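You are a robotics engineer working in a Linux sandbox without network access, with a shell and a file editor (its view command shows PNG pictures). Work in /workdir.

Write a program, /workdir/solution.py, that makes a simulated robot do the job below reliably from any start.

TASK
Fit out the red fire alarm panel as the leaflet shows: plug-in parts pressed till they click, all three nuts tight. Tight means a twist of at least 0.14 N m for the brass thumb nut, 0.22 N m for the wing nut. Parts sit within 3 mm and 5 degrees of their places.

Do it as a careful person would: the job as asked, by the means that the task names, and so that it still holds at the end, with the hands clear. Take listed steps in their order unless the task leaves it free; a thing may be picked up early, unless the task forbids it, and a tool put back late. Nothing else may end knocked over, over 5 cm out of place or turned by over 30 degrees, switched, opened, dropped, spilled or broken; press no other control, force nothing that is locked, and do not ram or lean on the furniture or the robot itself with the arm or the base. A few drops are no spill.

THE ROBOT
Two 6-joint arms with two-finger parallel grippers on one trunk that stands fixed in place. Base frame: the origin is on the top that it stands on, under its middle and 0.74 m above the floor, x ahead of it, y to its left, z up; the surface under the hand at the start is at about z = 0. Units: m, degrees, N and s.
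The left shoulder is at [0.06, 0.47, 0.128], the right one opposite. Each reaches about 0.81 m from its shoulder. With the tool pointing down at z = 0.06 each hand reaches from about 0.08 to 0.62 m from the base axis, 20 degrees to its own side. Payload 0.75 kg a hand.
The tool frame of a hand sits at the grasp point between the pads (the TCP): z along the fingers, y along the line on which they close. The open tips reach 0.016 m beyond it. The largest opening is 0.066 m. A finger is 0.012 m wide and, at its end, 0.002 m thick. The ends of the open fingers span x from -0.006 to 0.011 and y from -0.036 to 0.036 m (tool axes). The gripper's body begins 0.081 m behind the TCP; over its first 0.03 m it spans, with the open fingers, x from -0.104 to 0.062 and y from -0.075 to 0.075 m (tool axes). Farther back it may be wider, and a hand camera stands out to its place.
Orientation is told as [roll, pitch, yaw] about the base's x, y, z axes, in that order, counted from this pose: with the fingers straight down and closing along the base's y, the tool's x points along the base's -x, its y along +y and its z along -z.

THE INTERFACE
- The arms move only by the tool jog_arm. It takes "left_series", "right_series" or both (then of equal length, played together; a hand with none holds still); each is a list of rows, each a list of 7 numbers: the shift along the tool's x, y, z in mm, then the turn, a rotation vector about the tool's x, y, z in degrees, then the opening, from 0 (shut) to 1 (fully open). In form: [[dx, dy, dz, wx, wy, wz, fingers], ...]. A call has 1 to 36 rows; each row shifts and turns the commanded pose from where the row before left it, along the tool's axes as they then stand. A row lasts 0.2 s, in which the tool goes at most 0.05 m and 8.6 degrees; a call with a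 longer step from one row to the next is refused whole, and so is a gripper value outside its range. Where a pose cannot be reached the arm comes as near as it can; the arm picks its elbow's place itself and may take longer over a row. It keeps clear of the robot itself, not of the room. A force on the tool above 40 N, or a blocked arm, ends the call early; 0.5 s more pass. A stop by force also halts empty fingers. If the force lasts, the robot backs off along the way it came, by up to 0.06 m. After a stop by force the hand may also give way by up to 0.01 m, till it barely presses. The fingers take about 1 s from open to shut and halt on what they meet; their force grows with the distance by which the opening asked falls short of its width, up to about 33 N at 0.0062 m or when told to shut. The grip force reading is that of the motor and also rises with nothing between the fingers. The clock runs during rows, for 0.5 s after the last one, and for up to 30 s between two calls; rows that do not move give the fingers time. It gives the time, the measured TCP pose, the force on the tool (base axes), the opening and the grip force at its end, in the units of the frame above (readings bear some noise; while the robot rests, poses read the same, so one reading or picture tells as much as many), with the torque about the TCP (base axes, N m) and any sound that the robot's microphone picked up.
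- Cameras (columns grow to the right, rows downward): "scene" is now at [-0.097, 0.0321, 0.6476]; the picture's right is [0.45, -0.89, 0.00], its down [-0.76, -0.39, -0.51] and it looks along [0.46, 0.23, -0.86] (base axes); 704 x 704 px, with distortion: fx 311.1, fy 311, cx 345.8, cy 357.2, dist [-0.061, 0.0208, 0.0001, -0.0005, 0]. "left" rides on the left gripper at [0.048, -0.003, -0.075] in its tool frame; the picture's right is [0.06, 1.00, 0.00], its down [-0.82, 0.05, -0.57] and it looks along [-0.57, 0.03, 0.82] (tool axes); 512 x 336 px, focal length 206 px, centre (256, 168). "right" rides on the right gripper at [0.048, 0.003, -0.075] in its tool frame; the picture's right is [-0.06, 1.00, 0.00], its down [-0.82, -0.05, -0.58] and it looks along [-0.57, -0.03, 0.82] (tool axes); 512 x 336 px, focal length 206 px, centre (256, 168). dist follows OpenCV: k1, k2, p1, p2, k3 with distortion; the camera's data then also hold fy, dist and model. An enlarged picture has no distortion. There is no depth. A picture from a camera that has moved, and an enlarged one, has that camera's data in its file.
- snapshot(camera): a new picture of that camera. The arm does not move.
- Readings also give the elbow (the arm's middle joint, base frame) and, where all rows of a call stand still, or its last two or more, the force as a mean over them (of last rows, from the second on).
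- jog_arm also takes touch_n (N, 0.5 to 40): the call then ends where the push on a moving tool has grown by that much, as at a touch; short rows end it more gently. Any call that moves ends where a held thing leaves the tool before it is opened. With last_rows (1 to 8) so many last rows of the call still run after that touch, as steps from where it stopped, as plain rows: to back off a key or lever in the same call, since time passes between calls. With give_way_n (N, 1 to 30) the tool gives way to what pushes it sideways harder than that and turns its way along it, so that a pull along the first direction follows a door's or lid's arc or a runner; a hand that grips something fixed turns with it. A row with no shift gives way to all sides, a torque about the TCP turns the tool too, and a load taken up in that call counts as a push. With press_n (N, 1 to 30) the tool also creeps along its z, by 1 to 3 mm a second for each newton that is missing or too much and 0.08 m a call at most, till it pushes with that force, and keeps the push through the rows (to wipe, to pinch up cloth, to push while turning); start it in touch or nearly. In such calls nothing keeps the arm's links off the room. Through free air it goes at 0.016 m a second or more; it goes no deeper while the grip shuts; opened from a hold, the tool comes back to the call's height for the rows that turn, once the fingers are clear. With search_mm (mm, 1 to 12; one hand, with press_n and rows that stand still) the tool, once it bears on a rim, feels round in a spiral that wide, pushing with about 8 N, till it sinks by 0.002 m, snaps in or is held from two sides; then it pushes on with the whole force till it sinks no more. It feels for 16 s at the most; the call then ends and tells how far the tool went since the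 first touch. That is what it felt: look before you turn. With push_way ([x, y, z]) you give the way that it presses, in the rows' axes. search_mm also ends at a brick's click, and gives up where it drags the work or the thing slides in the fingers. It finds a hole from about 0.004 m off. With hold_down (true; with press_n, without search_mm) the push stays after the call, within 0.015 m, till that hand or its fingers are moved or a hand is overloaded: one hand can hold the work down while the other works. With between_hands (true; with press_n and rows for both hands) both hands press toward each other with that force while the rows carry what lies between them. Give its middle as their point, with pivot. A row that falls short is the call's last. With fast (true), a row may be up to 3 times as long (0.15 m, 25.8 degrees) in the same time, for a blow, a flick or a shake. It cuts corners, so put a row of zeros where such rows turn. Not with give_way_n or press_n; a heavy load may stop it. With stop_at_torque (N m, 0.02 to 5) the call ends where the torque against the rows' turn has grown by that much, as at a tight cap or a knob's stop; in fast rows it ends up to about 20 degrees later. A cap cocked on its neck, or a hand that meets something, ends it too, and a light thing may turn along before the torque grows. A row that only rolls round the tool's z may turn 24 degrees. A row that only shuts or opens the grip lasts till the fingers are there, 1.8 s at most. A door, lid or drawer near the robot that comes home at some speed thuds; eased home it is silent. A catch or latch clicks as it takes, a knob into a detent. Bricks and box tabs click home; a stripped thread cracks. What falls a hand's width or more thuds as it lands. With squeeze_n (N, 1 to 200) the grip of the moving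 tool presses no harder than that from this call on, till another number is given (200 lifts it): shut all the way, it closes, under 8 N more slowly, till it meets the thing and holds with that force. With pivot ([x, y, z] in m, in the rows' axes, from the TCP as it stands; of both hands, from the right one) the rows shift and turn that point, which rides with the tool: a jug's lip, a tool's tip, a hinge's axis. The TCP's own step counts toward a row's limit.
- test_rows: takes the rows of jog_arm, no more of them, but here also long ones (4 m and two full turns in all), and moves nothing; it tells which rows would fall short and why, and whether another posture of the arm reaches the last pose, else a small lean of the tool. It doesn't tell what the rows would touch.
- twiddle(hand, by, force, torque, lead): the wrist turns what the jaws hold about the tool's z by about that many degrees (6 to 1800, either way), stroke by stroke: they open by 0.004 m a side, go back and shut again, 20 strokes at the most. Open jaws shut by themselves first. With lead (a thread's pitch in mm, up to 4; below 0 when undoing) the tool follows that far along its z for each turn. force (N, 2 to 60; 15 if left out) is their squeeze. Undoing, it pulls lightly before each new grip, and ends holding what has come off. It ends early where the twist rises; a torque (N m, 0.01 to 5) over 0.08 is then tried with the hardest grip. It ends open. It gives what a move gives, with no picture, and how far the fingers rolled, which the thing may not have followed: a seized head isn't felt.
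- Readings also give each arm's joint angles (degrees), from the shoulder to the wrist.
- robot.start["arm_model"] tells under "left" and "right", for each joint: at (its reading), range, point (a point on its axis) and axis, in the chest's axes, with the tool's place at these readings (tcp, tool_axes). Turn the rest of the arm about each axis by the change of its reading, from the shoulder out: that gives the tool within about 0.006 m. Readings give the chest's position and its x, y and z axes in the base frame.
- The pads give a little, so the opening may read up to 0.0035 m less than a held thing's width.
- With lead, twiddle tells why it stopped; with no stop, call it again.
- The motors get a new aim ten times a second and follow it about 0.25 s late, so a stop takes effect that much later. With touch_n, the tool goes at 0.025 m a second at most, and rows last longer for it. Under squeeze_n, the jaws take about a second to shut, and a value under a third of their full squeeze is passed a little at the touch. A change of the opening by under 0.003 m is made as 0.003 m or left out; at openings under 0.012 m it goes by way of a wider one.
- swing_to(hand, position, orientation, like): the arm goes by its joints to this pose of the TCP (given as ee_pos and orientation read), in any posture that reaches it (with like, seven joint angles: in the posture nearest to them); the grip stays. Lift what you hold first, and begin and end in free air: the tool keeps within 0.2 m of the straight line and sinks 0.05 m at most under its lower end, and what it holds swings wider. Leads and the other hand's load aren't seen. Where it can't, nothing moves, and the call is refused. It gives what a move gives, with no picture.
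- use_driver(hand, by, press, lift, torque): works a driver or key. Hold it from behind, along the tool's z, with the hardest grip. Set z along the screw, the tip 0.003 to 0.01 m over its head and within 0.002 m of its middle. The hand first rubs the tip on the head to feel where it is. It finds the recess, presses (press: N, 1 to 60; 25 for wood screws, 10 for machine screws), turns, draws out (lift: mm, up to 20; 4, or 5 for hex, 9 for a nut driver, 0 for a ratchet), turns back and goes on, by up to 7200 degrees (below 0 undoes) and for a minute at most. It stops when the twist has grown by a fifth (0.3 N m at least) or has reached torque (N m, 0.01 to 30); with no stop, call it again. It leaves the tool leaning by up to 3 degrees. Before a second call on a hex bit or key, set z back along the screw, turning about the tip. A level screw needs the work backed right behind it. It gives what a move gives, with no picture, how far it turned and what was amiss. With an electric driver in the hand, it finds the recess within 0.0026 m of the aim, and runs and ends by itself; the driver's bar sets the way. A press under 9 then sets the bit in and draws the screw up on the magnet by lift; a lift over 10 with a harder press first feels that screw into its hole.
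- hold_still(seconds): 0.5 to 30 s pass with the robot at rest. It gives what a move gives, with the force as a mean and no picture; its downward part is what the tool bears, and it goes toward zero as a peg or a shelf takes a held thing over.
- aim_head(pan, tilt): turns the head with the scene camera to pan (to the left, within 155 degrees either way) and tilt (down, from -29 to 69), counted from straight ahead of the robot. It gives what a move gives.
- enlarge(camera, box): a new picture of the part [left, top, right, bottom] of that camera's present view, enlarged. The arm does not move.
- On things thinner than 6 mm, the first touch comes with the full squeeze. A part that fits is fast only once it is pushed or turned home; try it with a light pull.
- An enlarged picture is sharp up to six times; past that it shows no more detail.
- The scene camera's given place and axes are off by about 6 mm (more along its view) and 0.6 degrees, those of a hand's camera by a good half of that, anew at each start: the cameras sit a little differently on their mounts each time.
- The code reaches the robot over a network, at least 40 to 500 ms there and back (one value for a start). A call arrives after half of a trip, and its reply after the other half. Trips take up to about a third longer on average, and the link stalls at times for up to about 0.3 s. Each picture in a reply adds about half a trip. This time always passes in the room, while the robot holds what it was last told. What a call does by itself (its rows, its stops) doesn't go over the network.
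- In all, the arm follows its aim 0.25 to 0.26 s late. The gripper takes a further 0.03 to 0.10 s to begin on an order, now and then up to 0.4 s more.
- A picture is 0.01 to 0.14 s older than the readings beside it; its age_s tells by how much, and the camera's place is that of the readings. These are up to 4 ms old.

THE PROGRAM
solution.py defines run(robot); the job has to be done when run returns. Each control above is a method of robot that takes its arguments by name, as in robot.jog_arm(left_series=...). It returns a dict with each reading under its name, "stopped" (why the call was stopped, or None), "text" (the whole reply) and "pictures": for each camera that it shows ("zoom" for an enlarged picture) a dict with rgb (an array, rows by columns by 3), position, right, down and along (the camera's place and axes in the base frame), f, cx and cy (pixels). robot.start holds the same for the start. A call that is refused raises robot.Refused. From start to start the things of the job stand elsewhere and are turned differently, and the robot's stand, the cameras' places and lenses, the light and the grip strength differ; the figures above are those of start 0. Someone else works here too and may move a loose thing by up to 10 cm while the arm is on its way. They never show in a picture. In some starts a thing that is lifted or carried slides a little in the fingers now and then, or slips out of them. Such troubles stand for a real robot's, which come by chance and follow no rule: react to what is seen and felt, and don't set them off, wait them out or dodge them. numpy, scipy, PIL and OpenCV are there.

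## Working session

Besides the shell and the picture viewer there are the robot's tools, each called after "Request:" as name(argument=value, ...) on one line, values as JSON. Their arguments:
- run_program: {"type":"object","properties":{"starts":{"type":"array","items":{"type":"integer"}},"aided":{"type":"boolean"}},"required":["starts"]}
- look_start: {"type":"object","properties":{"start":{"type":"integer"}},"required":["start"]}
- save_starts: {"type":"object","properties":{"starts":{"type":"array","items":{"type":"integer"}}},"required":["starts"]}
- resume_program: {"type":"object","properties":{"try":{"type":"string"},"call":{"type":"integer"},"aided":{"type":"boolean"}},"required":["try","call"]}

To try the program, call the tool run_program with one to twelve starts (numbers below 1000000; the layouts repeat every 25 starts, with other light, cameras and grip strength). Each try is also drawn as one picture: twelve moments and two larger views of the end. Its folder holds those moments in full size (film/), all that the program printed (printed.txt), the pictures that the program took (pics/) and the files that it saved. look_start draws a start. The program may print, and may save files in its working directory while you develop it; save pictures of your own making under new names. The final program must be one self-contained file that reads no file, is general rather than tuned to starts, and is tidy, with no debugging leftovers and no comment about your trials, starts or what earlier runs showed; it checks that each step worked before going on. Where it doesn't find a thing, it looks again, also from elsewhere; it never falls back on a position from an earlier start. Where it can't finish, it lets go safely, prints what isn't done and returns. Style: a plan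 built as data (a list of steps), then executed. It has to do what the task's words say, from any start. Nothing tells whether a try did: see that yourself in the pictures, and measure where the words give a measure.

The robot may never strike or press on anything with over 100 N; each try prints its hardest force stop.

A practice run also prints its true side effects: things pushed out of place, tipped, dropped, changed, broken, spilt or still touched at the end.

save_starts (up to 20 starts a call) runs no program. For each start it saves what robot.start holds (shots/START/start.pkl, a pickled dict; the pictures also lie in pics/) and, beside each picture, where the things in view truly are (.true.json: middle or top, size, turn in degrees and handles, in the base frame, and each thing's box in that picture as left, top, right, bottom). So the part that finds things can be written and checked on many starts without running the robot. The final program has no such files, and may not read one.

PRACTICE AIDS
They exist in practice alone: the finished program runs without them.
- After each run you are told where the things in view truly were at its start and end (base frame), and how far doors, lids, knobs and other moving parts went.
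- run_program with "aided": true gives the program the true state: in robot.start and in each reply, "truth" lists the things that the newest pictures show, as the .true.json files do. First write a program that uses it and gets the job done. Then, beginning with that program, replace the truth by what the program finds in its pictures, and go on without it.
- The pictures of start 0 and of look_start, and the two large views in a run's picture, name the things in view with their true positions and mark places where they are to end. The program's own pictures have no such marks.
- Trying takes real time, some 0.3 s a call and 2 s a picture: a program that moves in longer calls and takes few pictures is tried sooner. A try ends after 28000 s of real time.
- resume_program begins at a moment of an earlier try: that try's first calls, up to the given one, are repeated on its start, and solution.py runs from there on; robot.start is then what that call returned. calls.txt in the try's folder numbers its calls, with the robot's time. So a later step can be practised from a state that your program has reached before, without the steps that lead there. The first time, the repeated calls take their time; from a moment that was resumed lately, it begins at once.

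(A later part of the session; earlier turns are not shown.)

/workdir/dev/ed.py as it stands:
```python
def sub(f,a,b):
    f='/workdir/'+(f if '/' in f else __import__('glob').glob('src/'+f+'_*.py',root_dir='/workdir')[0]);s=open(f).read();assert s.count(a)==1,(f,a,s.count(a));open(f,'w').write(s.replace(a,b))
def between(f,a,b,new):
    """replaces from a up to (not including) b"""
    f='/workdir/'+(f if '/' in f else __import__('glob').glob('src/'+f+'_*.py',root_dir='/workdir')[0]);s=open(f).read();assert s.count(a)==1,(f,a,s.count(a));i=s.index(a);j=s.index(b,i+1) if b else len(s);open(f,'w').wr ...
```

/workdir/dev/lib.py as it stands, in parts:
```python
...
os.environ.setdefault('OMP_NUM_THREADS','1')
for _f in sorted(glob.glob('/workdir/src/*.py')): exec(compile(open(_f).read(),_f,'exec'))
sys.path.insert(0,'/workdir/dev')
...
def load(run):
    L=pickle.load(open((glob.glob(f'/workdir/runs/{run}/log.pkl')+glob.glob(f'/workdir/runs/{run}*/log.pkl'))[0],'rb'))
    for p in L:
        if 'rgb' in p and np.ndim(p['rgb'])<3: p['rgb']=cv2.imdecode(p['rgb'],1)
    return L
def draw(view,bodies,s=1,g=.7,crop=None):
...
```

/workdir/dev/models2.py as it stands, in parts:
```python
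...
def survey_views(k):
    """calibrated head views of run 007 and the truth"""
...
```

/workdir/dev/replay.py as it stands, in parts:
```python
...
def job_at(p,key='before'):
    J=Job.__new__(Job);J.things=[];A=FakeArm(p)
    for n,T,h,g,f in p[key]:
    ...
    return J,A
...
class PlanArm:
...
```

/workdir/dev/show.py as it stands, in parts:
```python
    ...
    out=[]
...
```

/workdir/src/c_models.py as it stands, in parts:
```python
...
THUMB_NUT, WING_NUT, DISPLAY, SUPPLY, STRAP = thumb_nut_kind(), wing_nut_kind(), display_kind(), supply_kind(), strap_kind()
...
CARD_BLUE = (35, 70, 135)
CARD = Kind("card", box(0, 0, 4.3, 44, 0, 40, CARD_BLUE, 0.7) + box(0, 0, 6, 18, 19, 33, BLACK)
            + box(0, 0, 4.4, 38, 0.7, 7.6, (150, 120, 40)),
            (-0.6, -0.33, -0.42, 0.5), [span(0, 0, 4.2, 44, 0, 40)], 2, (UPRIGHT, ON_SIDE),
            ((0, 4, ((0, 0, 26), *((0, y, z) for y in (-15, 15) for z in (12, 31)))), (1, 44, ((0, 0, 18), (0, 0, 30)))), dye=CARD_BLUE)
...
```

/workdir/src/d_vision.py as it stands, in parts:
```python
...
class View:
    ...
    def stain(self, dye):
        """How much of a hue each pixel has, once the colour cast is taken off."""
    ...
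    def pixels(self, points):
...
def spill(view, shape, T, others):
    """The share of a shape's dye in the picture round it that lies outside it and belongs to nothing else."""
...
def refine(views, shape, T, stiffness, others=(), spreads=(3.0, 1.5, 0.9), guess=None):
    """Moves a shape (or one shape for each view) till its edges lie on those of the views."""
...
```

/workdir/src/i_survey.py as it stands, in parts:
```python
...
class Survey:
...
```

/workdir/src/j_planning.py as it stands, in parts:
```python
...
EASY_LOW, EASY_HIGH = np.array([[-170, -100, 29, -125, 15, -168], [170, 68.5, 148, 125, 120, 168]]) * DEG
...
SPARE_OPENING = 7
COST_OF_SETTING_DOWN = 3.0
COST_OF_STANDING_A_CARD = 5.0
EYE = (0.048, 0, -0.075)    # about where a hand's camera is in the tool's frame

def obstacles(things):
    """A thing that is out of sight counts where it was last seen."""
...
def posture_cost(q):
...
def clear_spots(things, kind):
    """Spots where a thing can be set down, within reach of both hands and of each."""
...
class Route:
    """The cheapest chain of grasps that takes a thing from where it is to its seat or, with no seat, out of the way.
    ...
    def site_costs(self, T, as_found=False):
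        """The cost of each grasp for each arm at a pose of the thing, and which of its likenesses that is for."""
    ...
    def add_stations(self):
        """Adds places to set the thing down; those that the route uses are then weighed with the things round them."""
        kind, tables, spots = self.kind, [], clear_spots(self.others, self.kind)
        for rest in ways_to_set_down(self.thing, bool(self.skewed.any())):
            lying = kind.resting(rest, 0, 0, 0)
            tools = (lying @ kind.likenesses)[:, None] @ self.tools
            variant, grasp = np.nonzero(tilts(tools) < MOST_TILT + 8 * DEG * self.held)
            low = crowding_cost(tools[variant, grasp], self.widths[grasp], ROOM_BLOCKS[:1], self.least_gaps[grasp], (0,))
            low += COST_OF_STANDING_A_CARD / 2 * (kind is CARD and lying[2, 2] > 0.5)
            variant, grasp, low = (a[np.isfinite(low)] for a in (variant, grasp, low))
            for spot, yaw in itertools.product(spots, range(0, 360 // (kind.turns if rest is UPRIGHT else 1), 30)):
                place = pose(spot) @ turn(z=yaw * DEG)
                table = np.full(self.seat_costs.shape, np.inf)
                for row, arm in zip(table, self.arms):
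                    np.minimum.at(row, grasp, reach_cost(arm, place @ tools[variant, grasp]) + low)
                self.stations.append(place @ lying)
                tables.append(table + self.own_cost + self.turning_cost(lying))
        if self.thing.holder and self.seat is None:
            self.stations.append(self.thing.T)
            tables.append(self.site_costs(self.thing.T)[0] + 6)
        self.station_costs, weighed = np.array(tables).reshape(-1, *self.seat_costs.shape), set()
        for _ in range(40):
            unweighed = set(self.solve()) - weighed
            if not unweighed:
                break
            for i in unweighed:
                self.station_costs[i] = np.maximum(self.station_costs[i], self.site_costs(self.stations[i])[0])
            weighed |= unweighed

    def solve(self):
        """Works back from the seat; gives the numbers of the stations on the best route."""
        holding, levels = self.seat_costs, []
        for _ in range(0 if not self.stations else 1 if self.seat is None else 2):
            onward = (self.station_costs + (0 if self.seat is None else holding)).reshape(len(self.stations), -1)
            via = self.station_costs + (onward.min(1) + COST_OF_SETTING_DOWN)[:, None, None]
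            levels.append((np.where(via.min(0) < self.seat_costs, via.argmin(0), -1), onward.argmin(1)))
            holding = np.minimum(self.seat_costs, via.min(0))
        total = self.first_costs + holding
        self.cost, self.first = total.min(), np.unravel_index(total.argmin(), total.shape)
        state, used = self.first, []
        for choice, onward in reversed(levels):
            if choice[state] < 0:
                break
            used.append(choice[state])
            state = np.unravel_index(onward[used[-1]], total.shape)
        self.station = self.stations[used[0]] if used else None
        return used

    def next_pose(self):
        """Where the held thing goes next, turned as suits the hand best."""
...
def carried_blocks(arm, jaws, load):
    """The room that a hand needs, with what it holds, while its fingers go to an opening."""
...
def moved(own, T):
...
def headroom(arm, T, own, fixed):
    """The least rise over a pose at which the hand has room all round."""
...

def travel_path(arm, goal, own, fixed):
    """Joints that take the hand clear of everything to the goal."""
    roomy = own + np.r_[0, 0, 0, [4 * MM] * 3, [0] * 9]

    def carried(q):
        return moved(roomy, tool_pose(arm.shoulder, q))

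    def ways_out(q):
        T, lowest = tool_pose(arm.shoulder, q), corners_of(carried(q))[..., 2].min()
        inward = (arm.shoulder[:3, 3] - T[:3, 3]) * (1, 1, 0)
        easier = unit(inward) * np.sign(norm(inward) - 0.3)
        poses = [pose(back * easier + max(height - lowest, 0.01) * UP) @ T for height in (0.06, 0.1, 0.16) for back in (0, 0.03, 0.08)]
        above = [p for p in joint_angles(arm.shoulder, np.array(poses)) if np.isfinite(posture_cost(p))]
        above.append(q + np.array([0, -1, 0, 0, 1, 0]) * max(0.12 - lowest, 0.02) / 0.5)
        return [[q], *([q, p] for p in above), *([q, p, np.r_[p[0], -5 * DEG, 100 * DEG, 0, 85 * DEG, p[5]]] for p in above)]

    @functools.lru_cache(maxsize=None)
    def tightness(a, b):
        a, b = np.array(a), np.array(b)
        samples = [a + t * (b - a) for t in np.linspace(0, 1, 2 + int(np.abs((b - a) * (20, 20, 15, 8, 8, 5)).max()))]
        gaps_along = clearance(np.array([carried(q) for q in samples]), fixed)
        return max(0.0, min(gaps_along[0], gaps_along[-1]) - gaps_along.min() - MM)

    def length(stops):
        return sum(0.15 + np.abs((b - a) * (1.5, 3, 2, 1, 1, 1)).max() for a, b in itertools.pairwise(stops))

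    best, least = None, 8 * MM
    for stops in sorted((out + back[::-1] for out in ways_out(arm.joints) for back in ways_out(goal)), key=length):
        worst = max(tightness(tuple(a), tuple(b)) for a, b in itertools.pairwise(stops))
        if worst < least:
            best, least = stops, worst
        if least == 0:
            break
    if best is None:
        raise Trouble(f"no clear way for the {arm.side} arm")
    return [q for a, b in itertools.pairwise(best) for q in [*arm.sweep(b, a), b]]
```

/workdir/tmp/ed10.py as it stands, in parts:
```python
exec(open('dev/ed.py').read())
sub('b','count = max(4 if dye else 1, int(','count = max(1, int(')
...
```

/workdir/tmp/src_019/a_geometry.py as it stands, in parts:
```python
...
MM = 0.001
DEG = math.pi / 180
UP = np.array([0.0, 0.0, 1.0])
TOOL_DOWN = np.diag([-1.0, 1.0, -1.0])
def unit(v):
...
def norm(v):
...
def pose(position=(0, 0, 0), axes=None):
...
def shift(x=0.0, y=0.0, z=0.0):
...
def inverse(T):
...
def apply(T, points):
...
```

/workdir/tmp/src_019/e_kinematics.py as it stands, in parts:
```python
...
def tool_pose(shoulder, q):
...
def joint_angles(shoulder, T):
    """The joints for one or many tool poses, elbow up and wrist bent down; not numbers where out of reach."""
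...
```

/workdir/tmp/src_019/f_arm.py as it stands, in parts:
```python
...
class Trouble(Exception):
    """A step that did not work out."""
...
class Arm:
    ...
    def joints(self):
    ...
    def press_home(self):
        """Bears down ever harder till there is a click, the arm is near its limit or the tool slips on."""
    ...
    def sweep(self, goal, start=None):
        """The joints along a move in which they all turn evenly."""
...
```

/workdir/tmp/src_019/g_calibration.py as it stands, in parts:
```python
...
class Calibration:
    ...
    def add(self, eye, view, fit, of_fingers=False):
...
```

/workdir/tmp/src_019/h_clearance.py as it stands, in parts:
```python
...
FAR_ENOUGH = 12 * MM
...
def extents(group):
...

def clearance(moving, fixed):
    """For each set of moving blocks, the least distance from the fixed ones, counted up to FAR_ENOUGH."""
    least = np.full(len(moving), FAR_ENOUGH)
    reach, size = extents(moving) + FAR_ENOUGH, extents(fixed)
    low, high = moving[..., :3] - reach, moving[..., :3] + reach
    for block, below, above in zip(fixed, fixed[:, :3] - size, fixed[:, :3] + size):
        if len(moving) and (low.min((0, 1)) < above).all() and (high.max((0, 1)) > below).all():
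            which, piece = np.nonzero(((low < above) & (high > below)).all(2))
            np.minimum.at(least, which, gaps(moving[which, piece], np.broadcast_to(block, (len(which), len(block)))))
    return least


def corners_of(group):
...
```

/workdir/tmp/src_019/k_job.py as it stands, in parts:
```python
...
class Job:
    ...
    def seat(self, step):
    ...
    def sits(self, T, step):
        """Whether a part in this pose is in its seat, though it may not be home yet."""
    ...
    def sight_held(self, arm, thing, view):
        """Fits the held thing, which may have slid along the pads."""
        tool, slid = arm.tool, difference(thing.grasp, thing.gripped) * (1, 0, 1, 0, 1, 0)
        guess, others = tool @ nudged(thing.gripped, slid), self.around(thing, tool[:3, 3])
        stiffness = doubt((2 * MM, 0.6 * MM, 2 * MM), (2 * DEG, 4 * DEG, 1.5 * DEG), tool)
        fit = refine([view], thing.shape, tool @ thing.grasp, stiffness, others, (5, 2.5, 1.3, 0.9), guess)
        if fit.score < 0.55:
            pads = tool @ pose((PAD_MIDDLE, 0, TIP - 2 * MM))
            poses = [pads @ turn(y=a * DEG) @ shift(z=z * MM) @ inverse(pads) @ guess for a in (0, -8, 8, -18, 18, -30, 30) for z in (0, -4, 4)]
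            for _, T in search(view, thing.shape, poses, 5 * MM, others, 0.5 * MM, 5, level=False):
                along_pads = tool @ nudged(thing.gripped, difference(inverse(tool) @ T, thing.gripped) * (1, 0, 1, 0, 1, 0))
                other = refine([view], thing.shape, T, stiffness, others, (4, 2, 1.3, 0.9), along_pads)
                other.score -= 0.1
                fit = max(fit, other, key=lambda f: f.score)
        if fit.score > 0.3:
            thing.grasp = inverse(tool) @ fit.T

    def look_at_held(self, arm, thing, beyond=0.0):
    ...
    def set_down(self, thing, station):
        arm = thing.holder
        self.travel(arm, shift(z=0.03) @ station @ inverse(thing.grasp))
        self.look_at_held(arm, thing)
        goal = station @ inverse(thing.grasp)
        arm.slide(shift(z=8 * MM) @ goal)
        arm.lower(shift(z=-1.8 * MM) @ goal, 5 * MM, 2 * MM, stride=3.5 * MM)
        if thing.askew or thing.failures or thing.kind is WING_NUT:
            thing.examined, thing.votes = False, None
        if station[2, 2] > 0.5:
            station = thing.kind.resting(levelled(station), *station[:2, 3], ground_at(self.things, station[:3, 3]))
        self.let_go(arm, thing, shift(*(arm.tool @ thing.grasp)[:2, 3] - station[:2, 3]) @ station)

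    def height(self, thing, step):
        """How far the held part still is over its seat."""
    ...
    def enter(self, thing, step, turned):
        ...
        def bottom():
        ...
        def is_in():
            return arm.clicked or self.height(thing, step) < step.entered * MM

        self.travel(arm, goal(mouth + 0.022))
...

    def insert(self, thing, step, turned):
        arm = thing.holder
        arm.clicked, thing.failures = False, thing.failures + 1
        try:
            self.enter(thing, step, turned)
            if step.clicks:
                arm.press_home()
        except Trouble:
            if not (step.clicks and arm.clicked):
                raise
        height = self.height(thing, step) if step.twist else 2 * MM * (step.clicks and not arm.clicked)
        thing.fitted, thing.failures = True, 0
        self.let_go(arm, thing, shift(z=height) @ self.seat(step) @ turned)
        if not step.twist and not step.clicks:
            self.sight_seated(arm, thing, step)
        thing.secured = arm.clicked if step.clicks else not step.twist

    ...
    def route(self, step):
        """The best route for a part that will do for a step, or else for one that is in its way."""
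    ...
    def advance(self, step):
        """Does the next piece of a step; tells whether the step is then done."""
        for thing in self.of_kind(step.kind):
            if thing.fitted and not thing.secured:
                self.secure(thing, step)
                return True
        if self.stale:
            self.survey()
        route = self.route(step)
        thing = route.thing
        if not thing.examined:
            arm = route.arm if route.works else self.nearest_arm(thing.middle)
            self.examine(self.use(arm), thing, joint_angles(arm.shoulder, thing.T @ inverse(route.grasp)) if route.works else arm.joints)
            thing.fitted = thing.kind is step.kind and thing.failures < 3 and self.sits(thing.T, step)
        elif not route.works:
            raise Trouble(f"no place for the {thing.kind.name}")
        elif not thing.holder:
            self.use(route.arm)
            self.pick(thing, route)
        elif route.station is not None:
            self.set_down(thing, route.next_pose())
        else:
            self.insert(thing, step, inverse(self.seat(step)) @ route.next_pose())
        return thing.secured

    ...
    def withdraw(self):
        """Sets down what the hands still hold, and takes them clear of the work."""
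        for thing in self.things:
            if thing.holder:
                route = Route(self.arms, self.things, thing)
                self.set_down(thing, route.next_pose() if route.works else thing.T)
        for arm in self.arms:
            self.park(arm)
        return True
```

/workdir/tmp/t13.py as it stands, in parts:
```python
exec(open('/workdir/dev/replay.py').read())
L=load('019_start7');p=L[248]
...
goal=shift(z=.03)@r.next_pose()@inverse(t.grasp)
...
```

View /workdir/tmp/a.jpg

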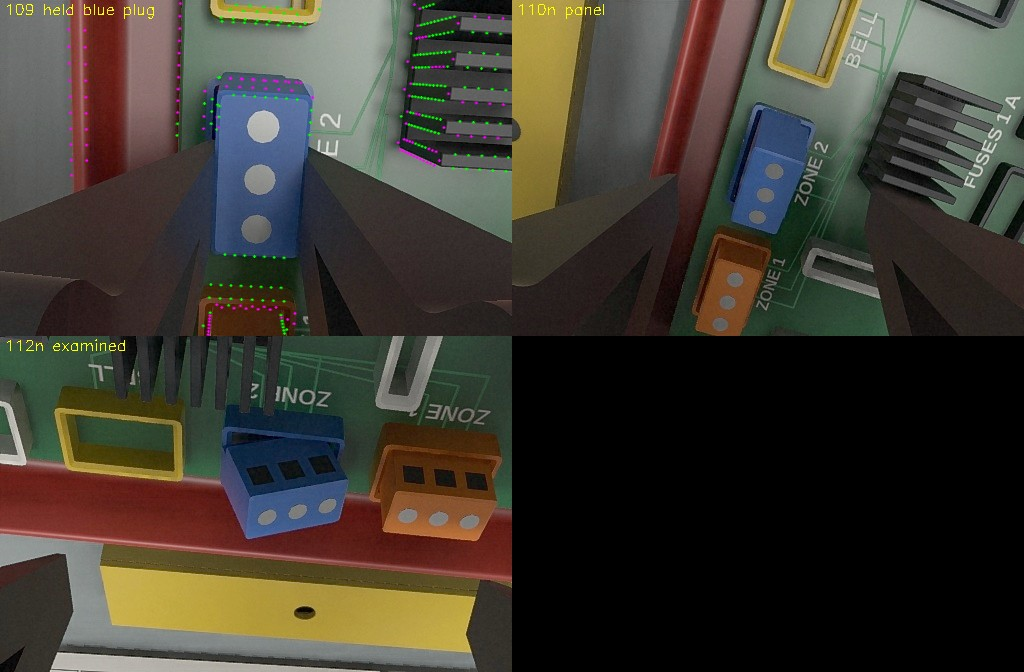

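```bash
cd /workdir && cat src/a_geometry.py | sed -n 1,109p && cat > tmp/ed11.py <<'E'
exec(open('dev/ed.py').read())
sub('h','''def clearance(moving, fixed):
    """For each set of moving blocks, the least distance from the fixed ones, counted up to FAR_ENOUGH."""
    least = np.full(len(moving), FAR_ENOUGH)
    reach, size = extents(moving) + FAR_ENOUGH, extents(fixed)''','''def clearance(moving, fixed, most=FAR_ENOUGH):
    """For each set of moving blocks, the least distance from the fixed ones, counted up to so much."""
    least = np.full(len(moving), most)
    reach, size = extents(moving) + most, extents(fixed)''')
between('j','def travel_path(',None,'''def travel_path(arm, goal, own, fixed):
    """Joints that take the hand clear of everything to the goal; the farther from both ends, the wider the berth it keeps."""
    def room(joints):
        tools = np.array([tool_pose(arm.shoulder, q) for q in joints])
        return tools[:, :3, 3], clearance(np.array([moved(own, T) for T in tools]), fixed, WIDE_BERTH)

    def ways_out(q):
        T = tool_pose(arm.shoulder, q)
        lowest, inward = corners_of(moved(own, T))[..., 2].min(), (arm.shoulder[:3, 3] - T[:3, 3]) * (1, 1, 0)
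        easier = unit(inward) * np.sign(norm(inward) - 0.3)
        poses = [pose(back * easier + max(height - lowest, 0.01) * UP) @ T for height in (0.07, 0.12, 0.17) for back in (0, 0.03, 0.08)]
        above = [p for p in joint_angles(arm.shoulder, np.array(poses)) if np.isfinite(posture_cost(p))]
        above.append(q + np.array([0, -1, 0, 0, 1, 0]) * max(0.12 - lowest, 0.02) / 0.5)
        return [[q], *([q, p] for p in above), *([q, p, np.r_[p[0], fold, p[5]]] for p in above for fold in FOLDS)]

    @functools.lru_cache(maxsize=None)
    def shortfall(a, b):
        places, gaps_along = room(np.linspace(a, b, 2 + int(np.abs(np.subtract(b, a) * (20, 20, 15, 8, 8, 5)).max())))
        wanted = np.minimum((end_gaps + 0.2 * np.linalg.norm(places[:, None] - ends, axis=2)).min(1), WIDE_BERTH)
        return np.inf if (gaps_along < np.minimum(wanted, 9 * MM) - 5 * MM).any() else max((wanted - gaps_along).max() - MM, 0)

    def length(stops):
        return sum(0.15 + np.abs((b - a) * (1.5, 3, 2, 1, 1, 1)).max() for a, b in itertools.pairwise(stops))

    def ways():
        outs, backs = ways_out(arm.joints), ways_out(goal)
        yield from sorted(((out, back) for out in outs for back in backs), key=lambda way: length(way[0] + way[1][::-1]))
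        for via in np.random.default_rng().uniform(EASY_LOW, EASY_HIGH, (150, 6)):
            via[0] = (arm.joints[0] + goal[0]) / 2 + via[0] / 4
            yield from ((out + [via], back) for out in outs[:4] for back in backs[:4] if best is None)

    (ends, end_gaps), best, least = room([arm.joints, goal]), None, np.inf
    for out, back in ways():
        stops = out + back[::-1]
        legs = [*itertools.pairwise(out), *itertools.pairwise(back), (out[-1], back[-1])]
        costs = (length(stops) + COST_OF_SHORTFALL * shortfall(tuple(a), tuple(b)) for a, b in legs)
        if length(stops) < least and len(costs := list(itertools.takewhile(lambda cost: cost < least, costs))) == len(legs):
            best, least = stops, max(costs)
    if best is None:
        raise Trouble(f"no clear way for the {arm.side} arm")
    return [q for a, b in itertools.pairwise(best) for q in [*arm.sweep(b, a), b]]
''')
sub('j','''EYE = (''','''WIDE_BERTH, COST_OF_SHORTFALL = 0.03, 0.12 / MM
FOLDS = np.array([(-5, 100, 0, 85), (-33, 105, 0, 108)]) * DEG    # the middle joints of an arm that is drawn in
EYE = (''')
sub('j','''        if self.thing.holder and self.seat is None:
            self.stations.append(self.thing.T)
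            tables.append(self.site_costs(self.thing.T)[0] + 6)
        self.station_costs, weighed = np.array(tables).reshape(-1, *self.seat_costs.shape), set()
''','''        if self.thing.holder and self.seat is None:
            weighed.add(len(tables))
            self.stations.append(self.as_taken())
            tables.append(self.first_costs + COST_OF_PUTTING_BACK)
        self.station_costs = np.array(tables).reshape(-1, *self.seat_costs.shape)
''')
sub('j','''kind, tables, spots = self.kind, [], clear_spots(self.others, self.kind)''','''kind, tables, weighed, spots = self.kind, [], set(), clear_spots(self.others, self.kind)''')
sub('j','''    def solve(self):''','''    def as_taken(self):
        """The held thing's pose with the hand back where it took it up."""
        T = self.thing.T @ inverse(self.thing.gripped) @ self.thing.grasp
        before, now = (apply(at, self.kind.corners)[:, 2].min() for at in (self.thing.T, T))
        return shift(z=max(before - now, 0)) @ T

    def solve(self):''')
sub('j','''COST_OF_SETTING_DOWN = 3.0
COST_OF_STANDING_A_CARD = 5.0
''','''COST_OF_SETTING_DOWN, COST_OF_STANDING_A_CARD, COST_OF_PUTTING_BACK = 3.0, 5.0, 15.0
''')
sub('k','''        elif not route.works:
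            raise Trouble(f"no place for the {thing.kind.name}")
''','')
sub('k','''                route = Route(self.arms, self.things, thing)
                self.set_down(thing, route.next_pose() if route.works else thing.T)
''','''                self.set_down(thing, Route(self.arms, self.things, thing).next_pose())
''')
sub('k','''        if thing.askew or thing.failures or thing.kind is WING_NUT:
''','''        if thing.askew or thing.failures or thing.kind is WING_NUT or np.abs(station[2, :3]).max() < 0.999:
''')
sub('k','''                other.score -= 0.1
                fit = max(fit, other, key=lambda f: f.score)
''','''                other.score = other.score * min(other.count / max(first.count, 1), 1) ** 0.5 - 0.1
                fit = max(fit, other, key=lambda f: f.score)
''')
sub('k','''        fit = refine([view], thing.shape, tool @ thing.grasp, stiffness''','''        fit = first = refine([view], thing.shape, tool @ thing.grasp, stiffness''')
sub('k','''            return arm.clicked or self.height(thing, step) < step.entered * MM
''','''            return arm.clicked or (self.height(thing, step) < step.entered * MM and norm((bottom() - self.seat(step)[:3, 3])[:2]) < 3.5 * MM)
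''')
sub('k','''                arm.press_home()
        except Trouble:''','''                self.snap_in(thing, step)
        except Trouble:''')
sub('k','''    def insert(self, thing, step, turned):''','''    def snap_in(self, thing, step):
        """Presses a held part home; one that does not click is left to the fingertips only if it stands straight in its socket."""
        arm = thing.holder
        arm.press_home()
        if not arm.clicked:
            self.look_at_held(arm, thing)
            if self.height(thing, step) < -2 * MM or not self.sits(arm.tool @ thing.grasp, step):
                raise Trouble(f"the {thing.kind.name} went awry in its socket")

    def insert(self, thing, step, turned):''')
E
python3 tmp/ed11.py && time python3 tmp/t13.py | head -14
```

```text
import collections
import contextlib
import functools
import itertools
import math
import re

import cv2
import numpy as np
from scipy.spatial.transform import Rotation

cv2.setNumThreads(1)

# ---------------------------------------------------------------------------
# Geometry. Poses are 4 x 4 matrices, lengths metres, angles radians.
# ---------------------------------------------------------------------------

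MM = 0.001
DEG = math.pi / 180
UP = np.array([0.0, 0.0, 1.0])
TOOL_DOWN = np.diag([-1.0, 1.0, -1.0])


def unit(v):
    v = np.asarray(v, float)
    return v / (np.linalg.norm(v, axis=-1, keepdims=True) + 1e-12)


def norm(v):
    return float(np.linalg.norm(v))


def rotation(vector):
    return cv2.Rodrigues(np.asarray(vector, float))[0]


def rotation_vector(matrix):
    return Rotation.from_matrix(matrix[:3, :3]).as_rotvec()


def pose(position=(0, 0, 0), axes=None):
    T = np.eye(4)
    T[:3, 3] = position
    if axes is not None:
        T[:3, :3] = axes[:3, :3]
    return T


def shift(x=0.0, y=0.0, z=0.0):
    return pose((x, y, z))


def turn(x=0.0, y=0.0, z=0.0):
    return pose(axes=rotation((x, y, z)))


def inverse(T):
    return np.linalg.inv(T)


def raised(tools, rise):
    """Poses of the tool, moved up by so much within the plane of its pads."""
    way, result = UP - tools[..., 2:3, 1] * tools[..., :3, 1], tools.copy()
    result[..., :3, 3] += rise * way / np.maximum(way[..., 2:], 0.3)
    return result


def apply(T, points):
    return np.asarray(points) @ T[:3, :3].T + T[:3, 3]


def nudged(T, step, about=None):
    """T shifted by step[:3] and turned by step[3:] about a point, all in base axes."""
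    about = T[:3, 3] if about is None else about
    R = rotation(step[3:])
    return pose(about + R @ (T[:3, 3] - about) + step[:3], R @ T[:3, :3])


def difference(A, B):
    """The step that takes pose B to pose A."""
    return np.r_[A[:3, 3] - B[:3, 3], rotation_vector(A[:3, :3] @ B[:3, :3].T)]


def heading(T):
    return math.atan2(T[1, 0], T[0, 0])


def lean(T):
    """The angle between a pose's z and the vertical."""
    return math.acos(np.clip(T[2, 2], -1, 1))


def upright(T, z=None):
    """A pose with the same place and heading that does not lean."""
    return pose((*T[:2, 3], T[2, 3] if z is None else z)) @ turn(z=heading(T))


def levelled(T):
    """A pose turned the least that makes one of its axes upright."""
    axis = T[:3, np.abs(T[2, :3]).argmax()]
    tip = np.cross(axis * np.sign(axis[2]), UP)
    return nudged(T, np.r_[0, 0, 0, unit(tip) * math.asin(min(norm(tip), 1))])


def lever(arm):
    """Turns a step about one point into the step that it gives to another, so far away."""
    return np.block([[np.eye(3), np.cross(arm, np.eye(3))], [np.zeros((3, 3)), np.eye(3)]])


[-111.01     1.616  138.316   44.807   69.448 -141.151] [[ 0.002 -0.704  0.71  -0.005]
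 [-1.    -0.003  0.     0.   ]
 [ 0.002 -0.71  -0.704  0.025]
 [ 0.     0.     0.     1.   ]]
4.799968134726107 [[ 0.    -1.     0.     0.28 ]
 [ 1.     0.     0.     0.   ]
 [ 0.     0.     1.     0.004]
 [ 0.     0.     0.     1.   ]]
[[ 0.704  0.003  0.71   0.266]
 [ 0.002 -1.     0.002 -0.   ]
 [ 0.71   0.    -0.704  0.056]
 [ 0.     0.     0.     1.   ]] [-82.244  33.289  86.577  51.317  64.393  72.382]
0.0 0.0
2
real	0m4.470s
user	0m4.023s
sys	0m0.436s
```

```bash
cd /workdir && cat > tmp/t14.py <<'E'
exec(open('/workdir/dev/replay.py').read())
new=travel_path
s=open('tmp/src_019/j_planning.py').read();exec(s[s.index('def travel_path'):]);old=travel_path
res=[]
for k in map(int,sys.argv[1:]):
    L=pickle.load(open(f'runs/019_start{k}/log.pkl','rb'));last={}
    for i,p in enumerate(L):
        if p['side']=='scene' or i<45: continue
        q0=last.get(p['side']);last[p['side']]=p
        if q0 is None or norm((q0['tool']-p['tool'])[:3,3])<.07: continue
        J,_=job_at(p,'before');A=PlanArm(p['side'],.47 if p['side']=='left' else -.47);A.opening=p['opening']
        t=next((t for t in J.things if t.holder),None)
        A.sweep=lambda b,a:Arm.sweep(A,b,a)
        fixed=obstacles(J.things);own=carried_blocks(A,A.opening,t)
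        for a,b in((q0['tool'],p['tool']),(p['tool'],pose((.24,A.shoulder[1,3]*1.06,.3),TOOL_DOWN)))[:1+(i%3==0)]:
            a=shift(z=headroom(A,a,own,fixed))@a;b=shift(z=headroom(A,b,own,fixed))@b
            A.joints=joint_angles(A.shoulder,a);g=joint_angles(A.shoulder,b);row=[k,i]
            for f in(old,new):
                t0=time.time()
                try:
                    path=f(A,g,own,fixed);T=np.array([tool_pose(A.shoulder,q) for q in path]);d=np.minimum(np.linalg.norm(T[:,:3,3]-a[:3,3],axis=1),np.linalg.norm(T[:,:3,3]-b[:3,3],axis=1))
                    c=clearance(np.array([moved(own,x) for x in T]),fixed,.05);row+=[len(path),c[d>.08].min()*1000 if (d>.08).any() else 50,time.time()-t0]
                except Trouble: row+=[np.nan,np.nan,time.time()-t0]
            res.append(row)
R=np.array(res);print(len(R),'fails',np.isnan(R[:,2]).sum(),np.isnan(R[:,5]).sum())
print('rows',np.nanmean(R[:,[2,5]],0),'gap pct',np.nanpercentile(R[:,3],(0,5,20)),np.nanpercentile(R[:,6],(0,5,20)),'time',R[:,[4,7]].mean(0),R[:,[4,7]].max(0))
print(R[np.argsort(-R[:,7])[:5]])
E
time python3 tmp/t14.py 4 7 8 2
```

```text
260 fails 0 0
rows [17.131 18.119] gap pct [-7.2   15.118 20.165] [12.425 27.98  32.027] time [0.057 0.093] [1.612 1.982]
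[[  2.    104.     26.     21.498   1.612  28.     34.957   1.982]
 [  4.     91.     25.     18.489   0.644  27.     35.174   1.017]
 [  7.     69.     16.     12.006   0.312  14.     30.854   0.391]
 [  4.     87.     27.     50.      0.179  27.     50.      0.363]
 [  4.    120.     22.     -3.007   0.092  26.     17.863   0.347]]
real	0m40.992s
user	0m40.903s
sys	0m0.060s
```

```bash
cd /workdir && cat dev/t_survey.py; cat dev/t_plan.py; cat tmp/t11.py; sed -n 75,246p src/i_survey.py
```

```text
exec(open('/workdir/dev/models2.py').read())
extra=pickle.load(open('/workdir/dev/extra.pkl','rb'))
ORDER=[(CASE,1),(NEIGHBOUR,1),(LEAFLET,1),(BOARD,1),(MAT,1),(REST,1),(STRAP,1),(BATTERY,2),(SUPPLY,1),(DISPLAY,1),(BLUE_PLUG,1),(CARD,2),(ORANGE_PLUG,1),(YELLOW_PLUG,1),(FUSE,2),(THUMB_NUT,2),(WHITE_PLUG,1),(BUZZER,1),(RELAY,2),(WING_NUT,1)]
NAME={'case':'red panel case','circuit board':'main circuit board','battery':'standby battery','strap':'yellow battery strap','card':'blue zone card','relay':'grey relay','fuse':'red fuse carrier','neighbour':'used'}
def overlay(V,things,S):
    im=gam(ortho(V,.01,.0015,(-.02,.7135),(-.64,.8585)))[:489,:999].copy()
    m=S.covered(placed(things))[::-1,::-1].astype('u1');im[m!=cv2.erode(m,np.ones((3,3)))]=(255,0,255)
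    for t in placed(things):
        c=(np.array(S.CELLS)-1-(t.middle[:2]-S.CORNER)/S.CELL).astype(int);cv2.putText(im,t.kind.name[:5],(int(c[1])+6,int(c[0])+14),0,.4,(255,255,0))
    return im
out={}
ims=[]
for k in map(int,sys.argv[1:]):
    V,truth,case=survey_views(k);V=[v for v in V if v.tag=='tile'];things=[Thing(kd) for kd,n in ORDER for _ in range(n)]
    t0=time.time();S=Survey(V,things);s=f'{k} ';logs={}
    for lenient in(0,1):
      for kd,n in ORDER:
        t=time.time();m=[th for th in things if th.kind is kd and th.T is None]
        for th in m: S.find(th,S.GOOD if lenient or kd in(CASE,NEIGHBOUR,LEAFLET,BOARD,MAT,REST) else S.SURE,lenient);logs[kd]=logs.get(kd,'')+' '.join(f'{x*100:.0f}' for x in S.log)+(f' {time.time()-t:.0f}s' if time.time()-t>2 else '')+';'
    for kd,n in ORDER:
        nm=NAME.get(kd.name,kd.name.replace(' plug',' terminal plug'))
        ref=[np.array(x['centre']) for x in truth if x['name']==nm] or extra[k].get(nm,[]);tol=.006 if any(x['name']==nm for x in truth) else .022
        err=[min([norm((th.middle-r)[:2]) for r in ref] or [0]) if th.T is not None else 9 for th in things if th.kind is kd]
        if max(err)>tol or logs[kd].count(';')>n or logs[kd].count(' ')>2: s+=f'| {kd.name}{"!!"+str(np.round(np.array(err)*1000).astype(int).tolist()) if max(err)>tol else ""} {logs[kd]} '
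    print(s,f'total {time.time()-t0:.1f}');out[k]=[(th.kind.name,th.T) for th in things]
    pickle.dump(out[k],open(f'/workdir/tmp/found{k}.pkl','wb'));cv2.imwrite(f'/workdir/tmp/map{k}.jpg',overlay(V,things,S)[...,::-1])
exec(open('/workdir/dev/lib.py').read())
KINDS={k.name:k for k in globals().values() if isinstance(k,Kind)}
class A:
    def __init__(s,side,y): s.side=side;s.shoulder=shift(.06,y,.128);s.joints=joint_angles(s.shoulder,pose((.24,y*1.06,.3),TOOL_DOWN))
for k in sys.argv[1:]:
    J=Job.__new__(Job);J.arms=[A('L',.47),A('R',-.47)];J.things=[];J.shunned=[]
    for n,T in pickle.load(open(f'/workdir/tmp/found{k}.pkl','rb')): t=Thing(KINDS[n]);t.T=T;t.examined=True;J.things.append(t)
    J.case=J.things[0];J.case.fitted=True;t0=time.time();s=f'{k}: '
    for st in PLAN:
        try:
            t1=time.time();r=J.route(st)
            if r.askew or r.thing.kind is not st.kind or r.cost>12: s+=f'{st.kind.name}: {r.thing.kind.name} {r.arm.side} askew={r.askew} w={r.width} tilt={tilts(r.thing.T@inverse(r.grasp))/DEG:.0f} c={r.cost:.0f} {time.time()-t1:.0f}s; '
            t=r.thing if r.thing.kind is st.kind else [t for t in J.of_kind(st.kind) if not t.fitted][0]
        except Trouble as e: s+=f'!!{e}; ';t=[t for t in J.of_kind(st.kind) if not t.fitted][0]
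        t.T=J.seat(st);t.fitted=True
        try:
            if st.clicks: fingertip_on(J.arms,J.others(t),t)
            if st.twist: w=Wrench(J.arms,J.others(t),t);s+=f'[{(w.last-w.first)/DEG:.0f}]'
        except Trouble as e: s+=f'!!{e}; '
    print(s,f'{time.time()-t0:.0f}s',flush=True)
exec(open('/workdir/dev/replay.py').read())
for k in range(12):
    run=f'019_start{k}';L=pickle.load(open(f'runs/{run}/log.pkl','rb'))
    i=next(i for i,p in enumerate(L) if p.get('tag')=='examined' and any(s[0]=='card' and s[1] is not None and norm(View(dict(p,rgb=np.zeros((336,512,3))),p['T']).pixels(apply(s[1],CARD.middle))-(256,168))<50 for s in p['after']))
    J=plan_job(run,i);print('start',k,'case',J.case.T[:2,3].round(2))
    for st in (7,8):
      for c in J.of_kind(CARD):
        seat=J.seat(PLAN[st]);r=Route(J.arms,J.things,c,seat,0)
        tot=r.first_costs+r.seat_costs;best={}
        for a in range(2):
            for g in np.flatnonzero(np.isfinite(tot[a])):
                T=r.tools[g];t=round(float(tilts(T))/DEG*(-np.sign(T[2,0]) or 1))
                key=('lr'[a],int(r.widths[g]),t);best[key]=min(best.get(key,99),tot[a,g])
        print('  ',st,round(c.T[1,3],2),' '.join(f'{a}{"E" if w>9 else "f"}{t:+d}:{v:.1f}' for (a,w,t),v in sorted(best.items(),key=lambda x:x[1])[:7]))
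            pixels = view.pixels(self.points)
            inside = np.minimum(pixels, np.array([view.width, view.height]) - 1 - pixels).min(2)
            better = (inside > margin) & (view.depth(self.points) > 0.03) & ~view.behind(view.screens, pixels, 9)
            tones[better], margin[better], self.source[better] = view.sample(view.tones, pixels)[better], inside[better], i
        self.seen = cv2.erode((self.source >= 0).astype(np.uint8), np.ones((5, 5))) > 0
        self.edges = edge_maps(tones, 0.012 + views[0].grain)
        bare = self.seen & ~self.covered(placed(things)) & (np.abs(self.points[..., 0] - 0.3) < 0.25)
        self.bench = np.median(tones[bare if bare.any() else self.seen], axis=0)
        self.tints = self.tint(tones)

    def point(self, cells):
        flat = self.CORNER.astype(np.float32) + np.float32(self.CELL) * cells
        return np.concatenate([flat, np.full_like(flat[..., :1], self.LEVEL)], -1)

    def tint(self, tones):
        return (tones - self.bench) @ np.array([[1 / 3, 1, 0], [1 / 3, -1, 1], [1 / 3, 0, -1]], np.float32)

    def paint(self, outlines, filled):
        """The cells onto which the cameras see these sets of points."""
        result = np.zeros(self.CELLS, bool)
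        for i, view in enumerate(self.views):
            mask, eye = np.zeros(self.CELLS, np.uint8), view.T[:3, 3]
            for points in outlines:
                flat = eye + (points - eye) * ((eye[2] - self.LEVEL) / np.maximum(eye[2] - points[:, 2:], 0.05))
                cells = np.rint((flat[:, :2] - self.CORNER) / self.CELL).astype(np.int32)
                if filled:
                    cv2.fillConvexPoly(mask, cv2.convexHull(cells[:, ::-1]), 1)
                else:
                    mask[tuple(cells[((cells >= 0) & (cells < self.CELLS)).all(1)].T)] = 1
            result |= (self.source == i) & (mask if filled else cv2.dilate(mask, np.ones((4, 4)))).astype(bool)
        return result

    def covered(self, things):
        return self.paint(corners_of(np.vstack([ROBOT_BLOCKS, *(thing.blocks for thing in things)])), True)

    def enclosure(self, free):
        """How far each cell is ringed, at the distance of a small part's outline, by edges."""
        sides = []
        for k, edges in enumerate(self.edges):
            way = np.array([math.cos(k * math.pi / 8), math.sin(k * math.pi / 8)])

            def stroke(start, end):
                ends = (tuple(int(round(v)) for v in 11 + at) for at in (start, end))
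                return cv2.line(np.zeros((23, 23), np.uint8), *ends, 1)

            along = stroke(3 * way[::-1] * (1, -1), 3 * way[::-1] * (-1, 1))[8:15, 8:15].astype(np.float32)
            edges = cv2.filter2D(edges * free, -1, along / along.sum())
            sides.append([cv2.dilate(edges, stroke(4 * sign * way, 10.5 * sign * way), borderValue=0) for sign in (-1, 1)])
        rings = [(sum(four) - np.maximum.reduce(four)) / 3 for four in (sides[k] + sides[k + 4] for k in range(4))]
        return cv2.GaussianBlur(np.maximum.reduce(rings), (0, 0), 2)

    def oddness(self, free):
        """How much each cell differs from the bench, or from the flat thing, that lies beneath it."""
        zones, result = np.zeros(self.CELLS, np.int8), np.zeros(self.CELLS, np.float32)
        for i, thing in enumerate((t for t in placed(self.things) if t.kind in SUPPORTS), 1):
            zones[self.paint(corners_of(thing.blocks[:1]), True)] = i
        for i in np.unique(zones[free]):
            plain = zone = free & (zones == i)
            for limit in (0.3, 0.12, 0.12):
                share = cv2.blur(plain.astype(np.float32), (45, 45))[..., None] + 1e-4
                change = np.linalg.norm(self.tints - cv2.blur(self.tints * plain[..., None], (45, 45)) / share, axis=2)
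                plain = zone & (change < limit)
            result[zone] = (change ** 4 / (change ** 4 + 0.11 ** 4))[zone]
        return result

    @staticmethod
    def likeness(kind, tints):
        leeway = np.array([kind.tint[3], *[0.06 + 0.17 * norm(kind.tint[1:3])] * 2], np.float32)
        return np.exp(-0.5 * (((tints - kind.tint[:3].astype(np.float32)) / leeway) ** 2).sum(-1))

    def cue(self, kind, free):
        """For each cell, how likely a thing of this kind is there, and for a flat one how it would be turned."""
        alike, texture = self.likeness(kind, self.tints), np.maximum.reduce(self.edges)
        if kind.size.max() < CARD.size.max():
            unlined = ~self.paint([apply(t.T, t.kind.shape.points) for t in placed(self.things) if t.kind in SUPPORTS], False)
            odd = np.abs(cv2.GaussianBlur(alike * self.oddness(free & unlined), (0, 0), 6))
            return np.sqrt(odd) * (self.enclosure(free & unlined) + 0.01) * free, None
        if kind in (SUPPLY, DISPLAY, BATTERY, CARD):
            marks = np.sqrt(alike) * texture if kind in (SUPPLY, DISPLAY) else alike
            return cv2.GaussianBlur(marks * free, (0, 0), kind.size.max() / 5 / self.CELL) * free, None
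        marks = np.where(free, texture if kind is LEAFLET else np.sqrt(alike), 0.3 * (kind is REST))
        coarse = cv2.resize(marks, None, fx=1 / 3, fy=1 / 3, interpolation=cv2.INTER_AREA)
        half = kind.size[:2] * (1, 2.8 if kind is LEAFLET else 1) / 2
        reach = int(norm(half + 0.02) / self.CELL / 3)
        grid = np.moveaxis(np.indices((2 * reach + 1,) * 2) - reach, 0, -1) * 3 * self.CELL
        yaws, matches = (np.arange(-98, -81, 4) if kind in FACING_ROBOT else np.arange(0, 180, 4)) * DEG, []
        for yaw in yaws:
            beyond = (np.abs(grid @ turn(z=yaw)[:2, :2]) - half).max(2)
            template = (beyond < 0) - 1.0 * ((beyond > 0) & (beyond < 0.02))
            matches.append(cv2.filter2D(coarse, -1, template.astype(np.float32), borderType=cv2.BORDER_CONSTANT))
        return tuple(cv2.resize(m, self.CELLS[::-1], interpolation=cv2.INTER_NEAREST)
                     for m in (np.max(matches, 0), yaws[np.argmax(matches, 0)]))

    def best_views(self, point):
        return sorted(self.views, key=lambda v: -np.min([p := v.pixels(point), (v.width, v.height) - p]))

    def settle(self, kind, T, others):
        """Fits a thing from a rough pose; its score counts edges and colour."""
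        radius, leaning = norm(kind.size) / 2, kind is BOARD or np.abs(T[2, :3]).max() < math.cos(3 * DEG)
        views = self.best_views(apply(T, kind.middle))[:1 if radius < 0.1 else 2]
        tips = 4 * DEG if leaning or radius < 0.045 else 0.4 * DEG
        stiffness = doubt((0.01, 0.01, 6 * MM if leaning and radius > 0.03 else 1.5 * MM), (tips, tips, 0.2))
        fit = refine(views, kind.shape, T, stiffness, others, (4, 2.2, 1.3) if radius < 0.06 else (9, 5, 2.5, 1.3))
        spots = apply(fit.T, kind.middle + kind.size * np.random.default_rng(0).uniform(-0.45, 0.45, (150, 3)))
        pixels = views[0].pixels(spots)
        pixels = pixels[views[0].inside(pixels)]
        pixels = pixels[views[0].cast(pixels, [(kind.shape, fit.T), *others])[1] == 0]
        alike = self.likeness(kind, self.tint(views[0].sample(views[0].tones, pixels))) if len(pixels) > 20 else [0]
        fit.score *= min(1.0, float(np.percentile(alike, 75)) / 0.5) ** 0.5
        return fit

    def locate(self, kind, spot, view, yaw, anyhow):
        """The best fit of a thing near a spot of the map, lying as it mostly does or anyhow."""
        others = [] if kind is CASE else bodies_near(self.things, spot)
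        radius, poses = norm(kind.size) / 2, []
        for rest in kind.rests if anyhow or kind in (THUMB_NUT, WING_NUT) else kind.rests[:1]:
            ground = 8 * MM if kind is BOARD else 0 if yaw is not None else ground_at(self.things, spot)
            height = apply(kind.resting(rest, 0, 0, ground), kind.middle)[2]
            x, y, _ = view.on_level(view.pixels(spot), min(height, 0.015) if kind in SUPPORTS else height)
            whole = 360 / max(kind.turns if abs(rest[2, 2]) > 0.9 else 1, 2 if kind.marked or kind in FACING_ROBOT else 1)
            if yaw is None:
                yaws = np.arange(0, whole, 15 if radius < 0.03 else 10) * DEG
            else:
                yaws = yaw + np.add.outer(np.arange(0, whole, 180), (-3, 0, 3)).ravel() * DEG
            poses += [kind.resting(turn(z=a) @ rest, x, y, ground) for a in yaws]
        reach, grain = min(12 * MM + 0.3 * radius, 0.03), max(0.9 * MM, radius / 40)
        starts = search(view, kind.shape, poses, reach, others, grain, keep=4 if yaw is None else 2)
        starts = [T for score, T in starts if score > 0.8 * starts[0][0]]
        if kind is BOARD:
            starts = [T @ turn(y=a * DEG) for T in starts[:1] for a in (0, 7, -7)] + starts[1:]
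        fit = max((self.settle(kind, T, others) for T in starts), key=lambda f: f.score, default=Fit(None))
        if anyhow and kind.grips and 0.15 < fit.score < self.SURE:
            fit = fit_leaning(view, kind.shape, fit, lambda T: self.settle(kind, T, others), others, grain)
        return fit

    def confirm(self, thing):
        """Checks that a thing is still about where it was; forgets its place if it is not."""
        kind, view, T, thing.T = thing.kind, self.best_views(thing.middle)[0], thing.T, None
        others = [] if kind in SUPPORTS else bodies_near(self.things, T[:3, 3])
        starts = search(view, kind.shape, [T], 5 * MM + 0.06 * kind.size.max(), others, 1.2 * MM, keep=1)
        fit = self.settle(kind, starts[0][1], others) if starts else Fit(None)
        thing.T, thing.last_seen = fit.T if fit.score > self.GOOD else None, T

    def spots(self, kind, anywhere):
        """Where to look for a thing of this kind, the likeliest first: (point, view, yaw)."""
        beneath = () if kind in SUPPORTS else SUPPORTS if anywhere else (MAT, REST)
        free = self.seen & ~self.covered([t for t in placed(self.things) if t.kind not in beneath])
        for centre in [t for t in placed(self.things) if t.kind in (CASE, LEAFLET) and kind is not NEIGHBOUR][-1:]:
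            free &= np.abs(self.points[..., 1] - centre.T[1, 3]) < WORKPLACE_HALF_WIDTH
        cue, yaws = self.cue(kind, free)
        apart = int(np.clip(0.3 * kind.size.max(), 0.012, 0.035) / self.CELL)
        if yaws is None:
            cue = cue * (cue == cv2.dilate(cue, np.ones((apart, apart))))
        while cue.max() > 0:
            cell = np.unravel_index(cue.argmax(), cue.shape)
            cv2.circle(cue, (int(cell[1]), int(cell[0])), apart, 0, -1)
            yield self.points[cell].astype(float), self.views[self.source[cell]], None if yaws is None else yaws[cell]

    def find(self, thing, least_score, anywhere=False):
        """Looks for a thing where and how it mostly lies, or else in every way."""
        kind, best = thing.kind, Fit(None, least_score)
        enough = self.FAIR if kind in (*SUPPORTS, NEIGHBOUR) else self.SURE
        for spot, view, yaw in itertools.islice(self.spots(kind, anywhere), 9 if anywhere else 5):
            fit = self.locate(kind, spot, view, yaw, anywhere)
            if fit.score > best.score:
                middle = apply(fit.T, kind.middle)
                fit.score -= 0.08 * sum(norm(p - middle) < 0.014 for p in thing.misses)
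                taken = any(norm(t.middle - middle) < 0.012 for t in placed(self.things) if t.kind not in SUPPORTS)
                best = fit if fit.score > best.score and not taken else best
            if best.T is not None and best.score > enough:
                break
        thing.T, thing.votes, thing.examined = best.T, None, False
```

```bash
cd /workdir && (python3 dev/t_survey.py 0 1 2 3 4 5 > tmp/s1.txt 2>&1 & python3 dev/t_survey.py 6 7 8 9 10 11 > tmp/s2.txt 2>&1; wait); cut -c1-330 tmp/s1.txt tmp/s2.txt
```

```text
Traceback (most recent call last):
  File "/workdir/dev/t_survey.py", line 19, in <module>
    for th in m: S.find(th,S.GOOD if lenient or kd in(CASE,NEIGHBOUR,LEAFLET,BOARD,MAT,REST) else S.SURE,lenient);logs[kd]=logs.get(kd,'')+' '.join(f'{x*100:.0f}' for x in S.log)+(f' {time.time()-t:.0f}s' if time.time()-t>2 else '')+';'
                                                                                                                                                                            ^^^^^
AttributeError: 'Survey' object has no attribute 'log'
Traceback (most recent call last):
  File "/workdir/dev/t_survey.py", line 19, in <module>
    for th in m: S.find(th,S.GOOD if lenient or kd in(CASE,NEIGHBOUR,LEAFLET,BOARD,MAT,REST) else S.SURE,lenient);logs[kd]=logs.get(kd,'')+' '.join(f'{x*100:.0f}' for x in S.log)+(f' {time.time()-t:.0f}s' if time.time()-t>2 else '')+';'
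                                                                                                                                                                            ^^^^^
AttributeError: 'Survey' object has no attribute 'log'
```

```bash
cd /workdir && python3 - <<'E'
exec(open('dev/ed.py').read())
sub('dev/t_survey.py','out={}\n','''out={}
_loc,_find=Survey.locate,Survey.find
def loc(S,*a): f=_loc(S,*a);S.log.append(f.score);return f
def fnd(S,*a): S.log=[];return _find(S,*a)
Survey.locate,Survey.find=loc,fnd
''')
sub('dev/t_survey.py',"if max(err)>tol or logs[kd].count(';')>n or logs[kd].count(' ')>2:","if max(err)>tol or kd is CARD:")
E
(python3 dev/t_survey.py 0 1 2 3 4 5 > tmp/s1.txt 2>&1 & python3 dev/t_survey.py 6 7 8 9 10 11 > tmp/s2.txt 2>&1; wait); cut -c1-330 tmp/s1.txt tmp/s2.txt
```

```text
0 | card 40 46 -2 -1 -1;40 46 -2 -1 -1 2s;7 40 46 -1 -1 -2 -4 -1 -0 4s;7 40 -1 -1 -2 43 -4 -1 -1 7s;  total 22.3
1 | card 62;67;  total 9.3
2 | card 24 63;24 56;  total 10.3
3 | card 65;63;  total 8.6
4 | card 76;66; | relay!![2, 691] 42 30 72;42 30 0 13 27;50 0 0 0 0 12 15 43 0;  total 11.6
5 | card 74;61; | wing nut!![595] 37 41 44 46 45;44 48 44 62 2s;  total 15.5
6 | card 52;47 54 23 -4 -5;47 4 54 1 -2 -4 -1 2 -0 3s; | wing nut!![7] 64;  total 13.4
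7 | card 76;58; | relay!![3, 7] 33 71;33 42 43 0 0;38 45 35 0 49 0 0 0 0 2s;  total 11.8
8 | card!![6, 6] 60;61; | yellow plug!![6] 85; | relay!![2, 7] 61;37 67;  total 14.3
9 | card 66;77;  total 9.9
10 | board rest!![9000] 12 12 25 0 12;0 0 11 4 31 0 2 5 3; | card 4 74;4 68;  total 10.5
11 | display!![23] 86; | card 59;70; | wing nut!![225] 43 43 40 45 41 2s;43 43 40 6 45 0 0 53 5s;  total 15.4
```

```bash
cd /workdir && sed -i "s#glob.glob('/workdir/src/\*.py')#glob.glob(os.environ.get('SRC','/workdir/src')+'/*.py')#" dev/lib.py && (SRC=/workdir/tmp/src_019 python3 dev/t_survey.py 0 4 5 > tmp/s1.txt 2>&1 & SRC=/workdir/tmp/src_019 python3 dev/t_survey.py 6 11 2 > tmp/s2.txt 2>&1; wait); cut -c1-330 tmp/s1.txt tmp/s2.txt; cat > tmp/t15.py <<'E'
exec(open('/workdir/dev/models2.py').read())
ims=[]
for k in (0,6):
    V,truth,case=survey_views(k);V=[v for v in V if v.tag=='tile']
    for n,T in pickle.load(open(f'tmp/found{k}.pkl','rb')):
        if n=='card':
            m=apply(T,CARD.middle);v=max(V,key=lambda v:np.min([p:=v.pixels(m),(v.width,v.height)-p]))
            a=draw(v,[(CARD.shape,T)],2,crop=256);c=v.pixels(m)*2
            st=cv2.getRectSubPix(cv2.resize(v.stain(CARD_BLUE),None,fx=2,fy=2),(256,256),(float(c[0]),float(c[1])))
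            ims.append(np.vstack([a,np.repeat((st*255).astype('u1')[...,None],3,2)]));print(k,spill(v,CARD.shape,T,[]))
cv2.imwrite('tmp/a.jpg',np.hstack(ims)[...,::-1])
E
python3 tmp/t15.py
```

```text
0 | card 69;69;  total 9.7
4 | card 77;70; | relay!![2, 691] 42 30 72;42 30 0 13 27;50 0 0 0 0 12 15 43 0;  total 10.3
5 | card 74;63; | wing nut!![595] 37 41 44 46 45 2s;44 48 44 62 3s;  total 15.3
6 | card 72;70; | wing nut!![7] 64;  total 12.2
11 | display!![23] 86; | card 63;70; | wing nut!![225] 43 43 40 45 41 2s;43 43 40 6 45 0 0 53 4s;  total 15.6
2 | card 25 66;25 58;  total 10.3
0 0.2879957854747772
0 0.2759283781051636
6 0.35372376441955566
6 0.25381049513816833
```

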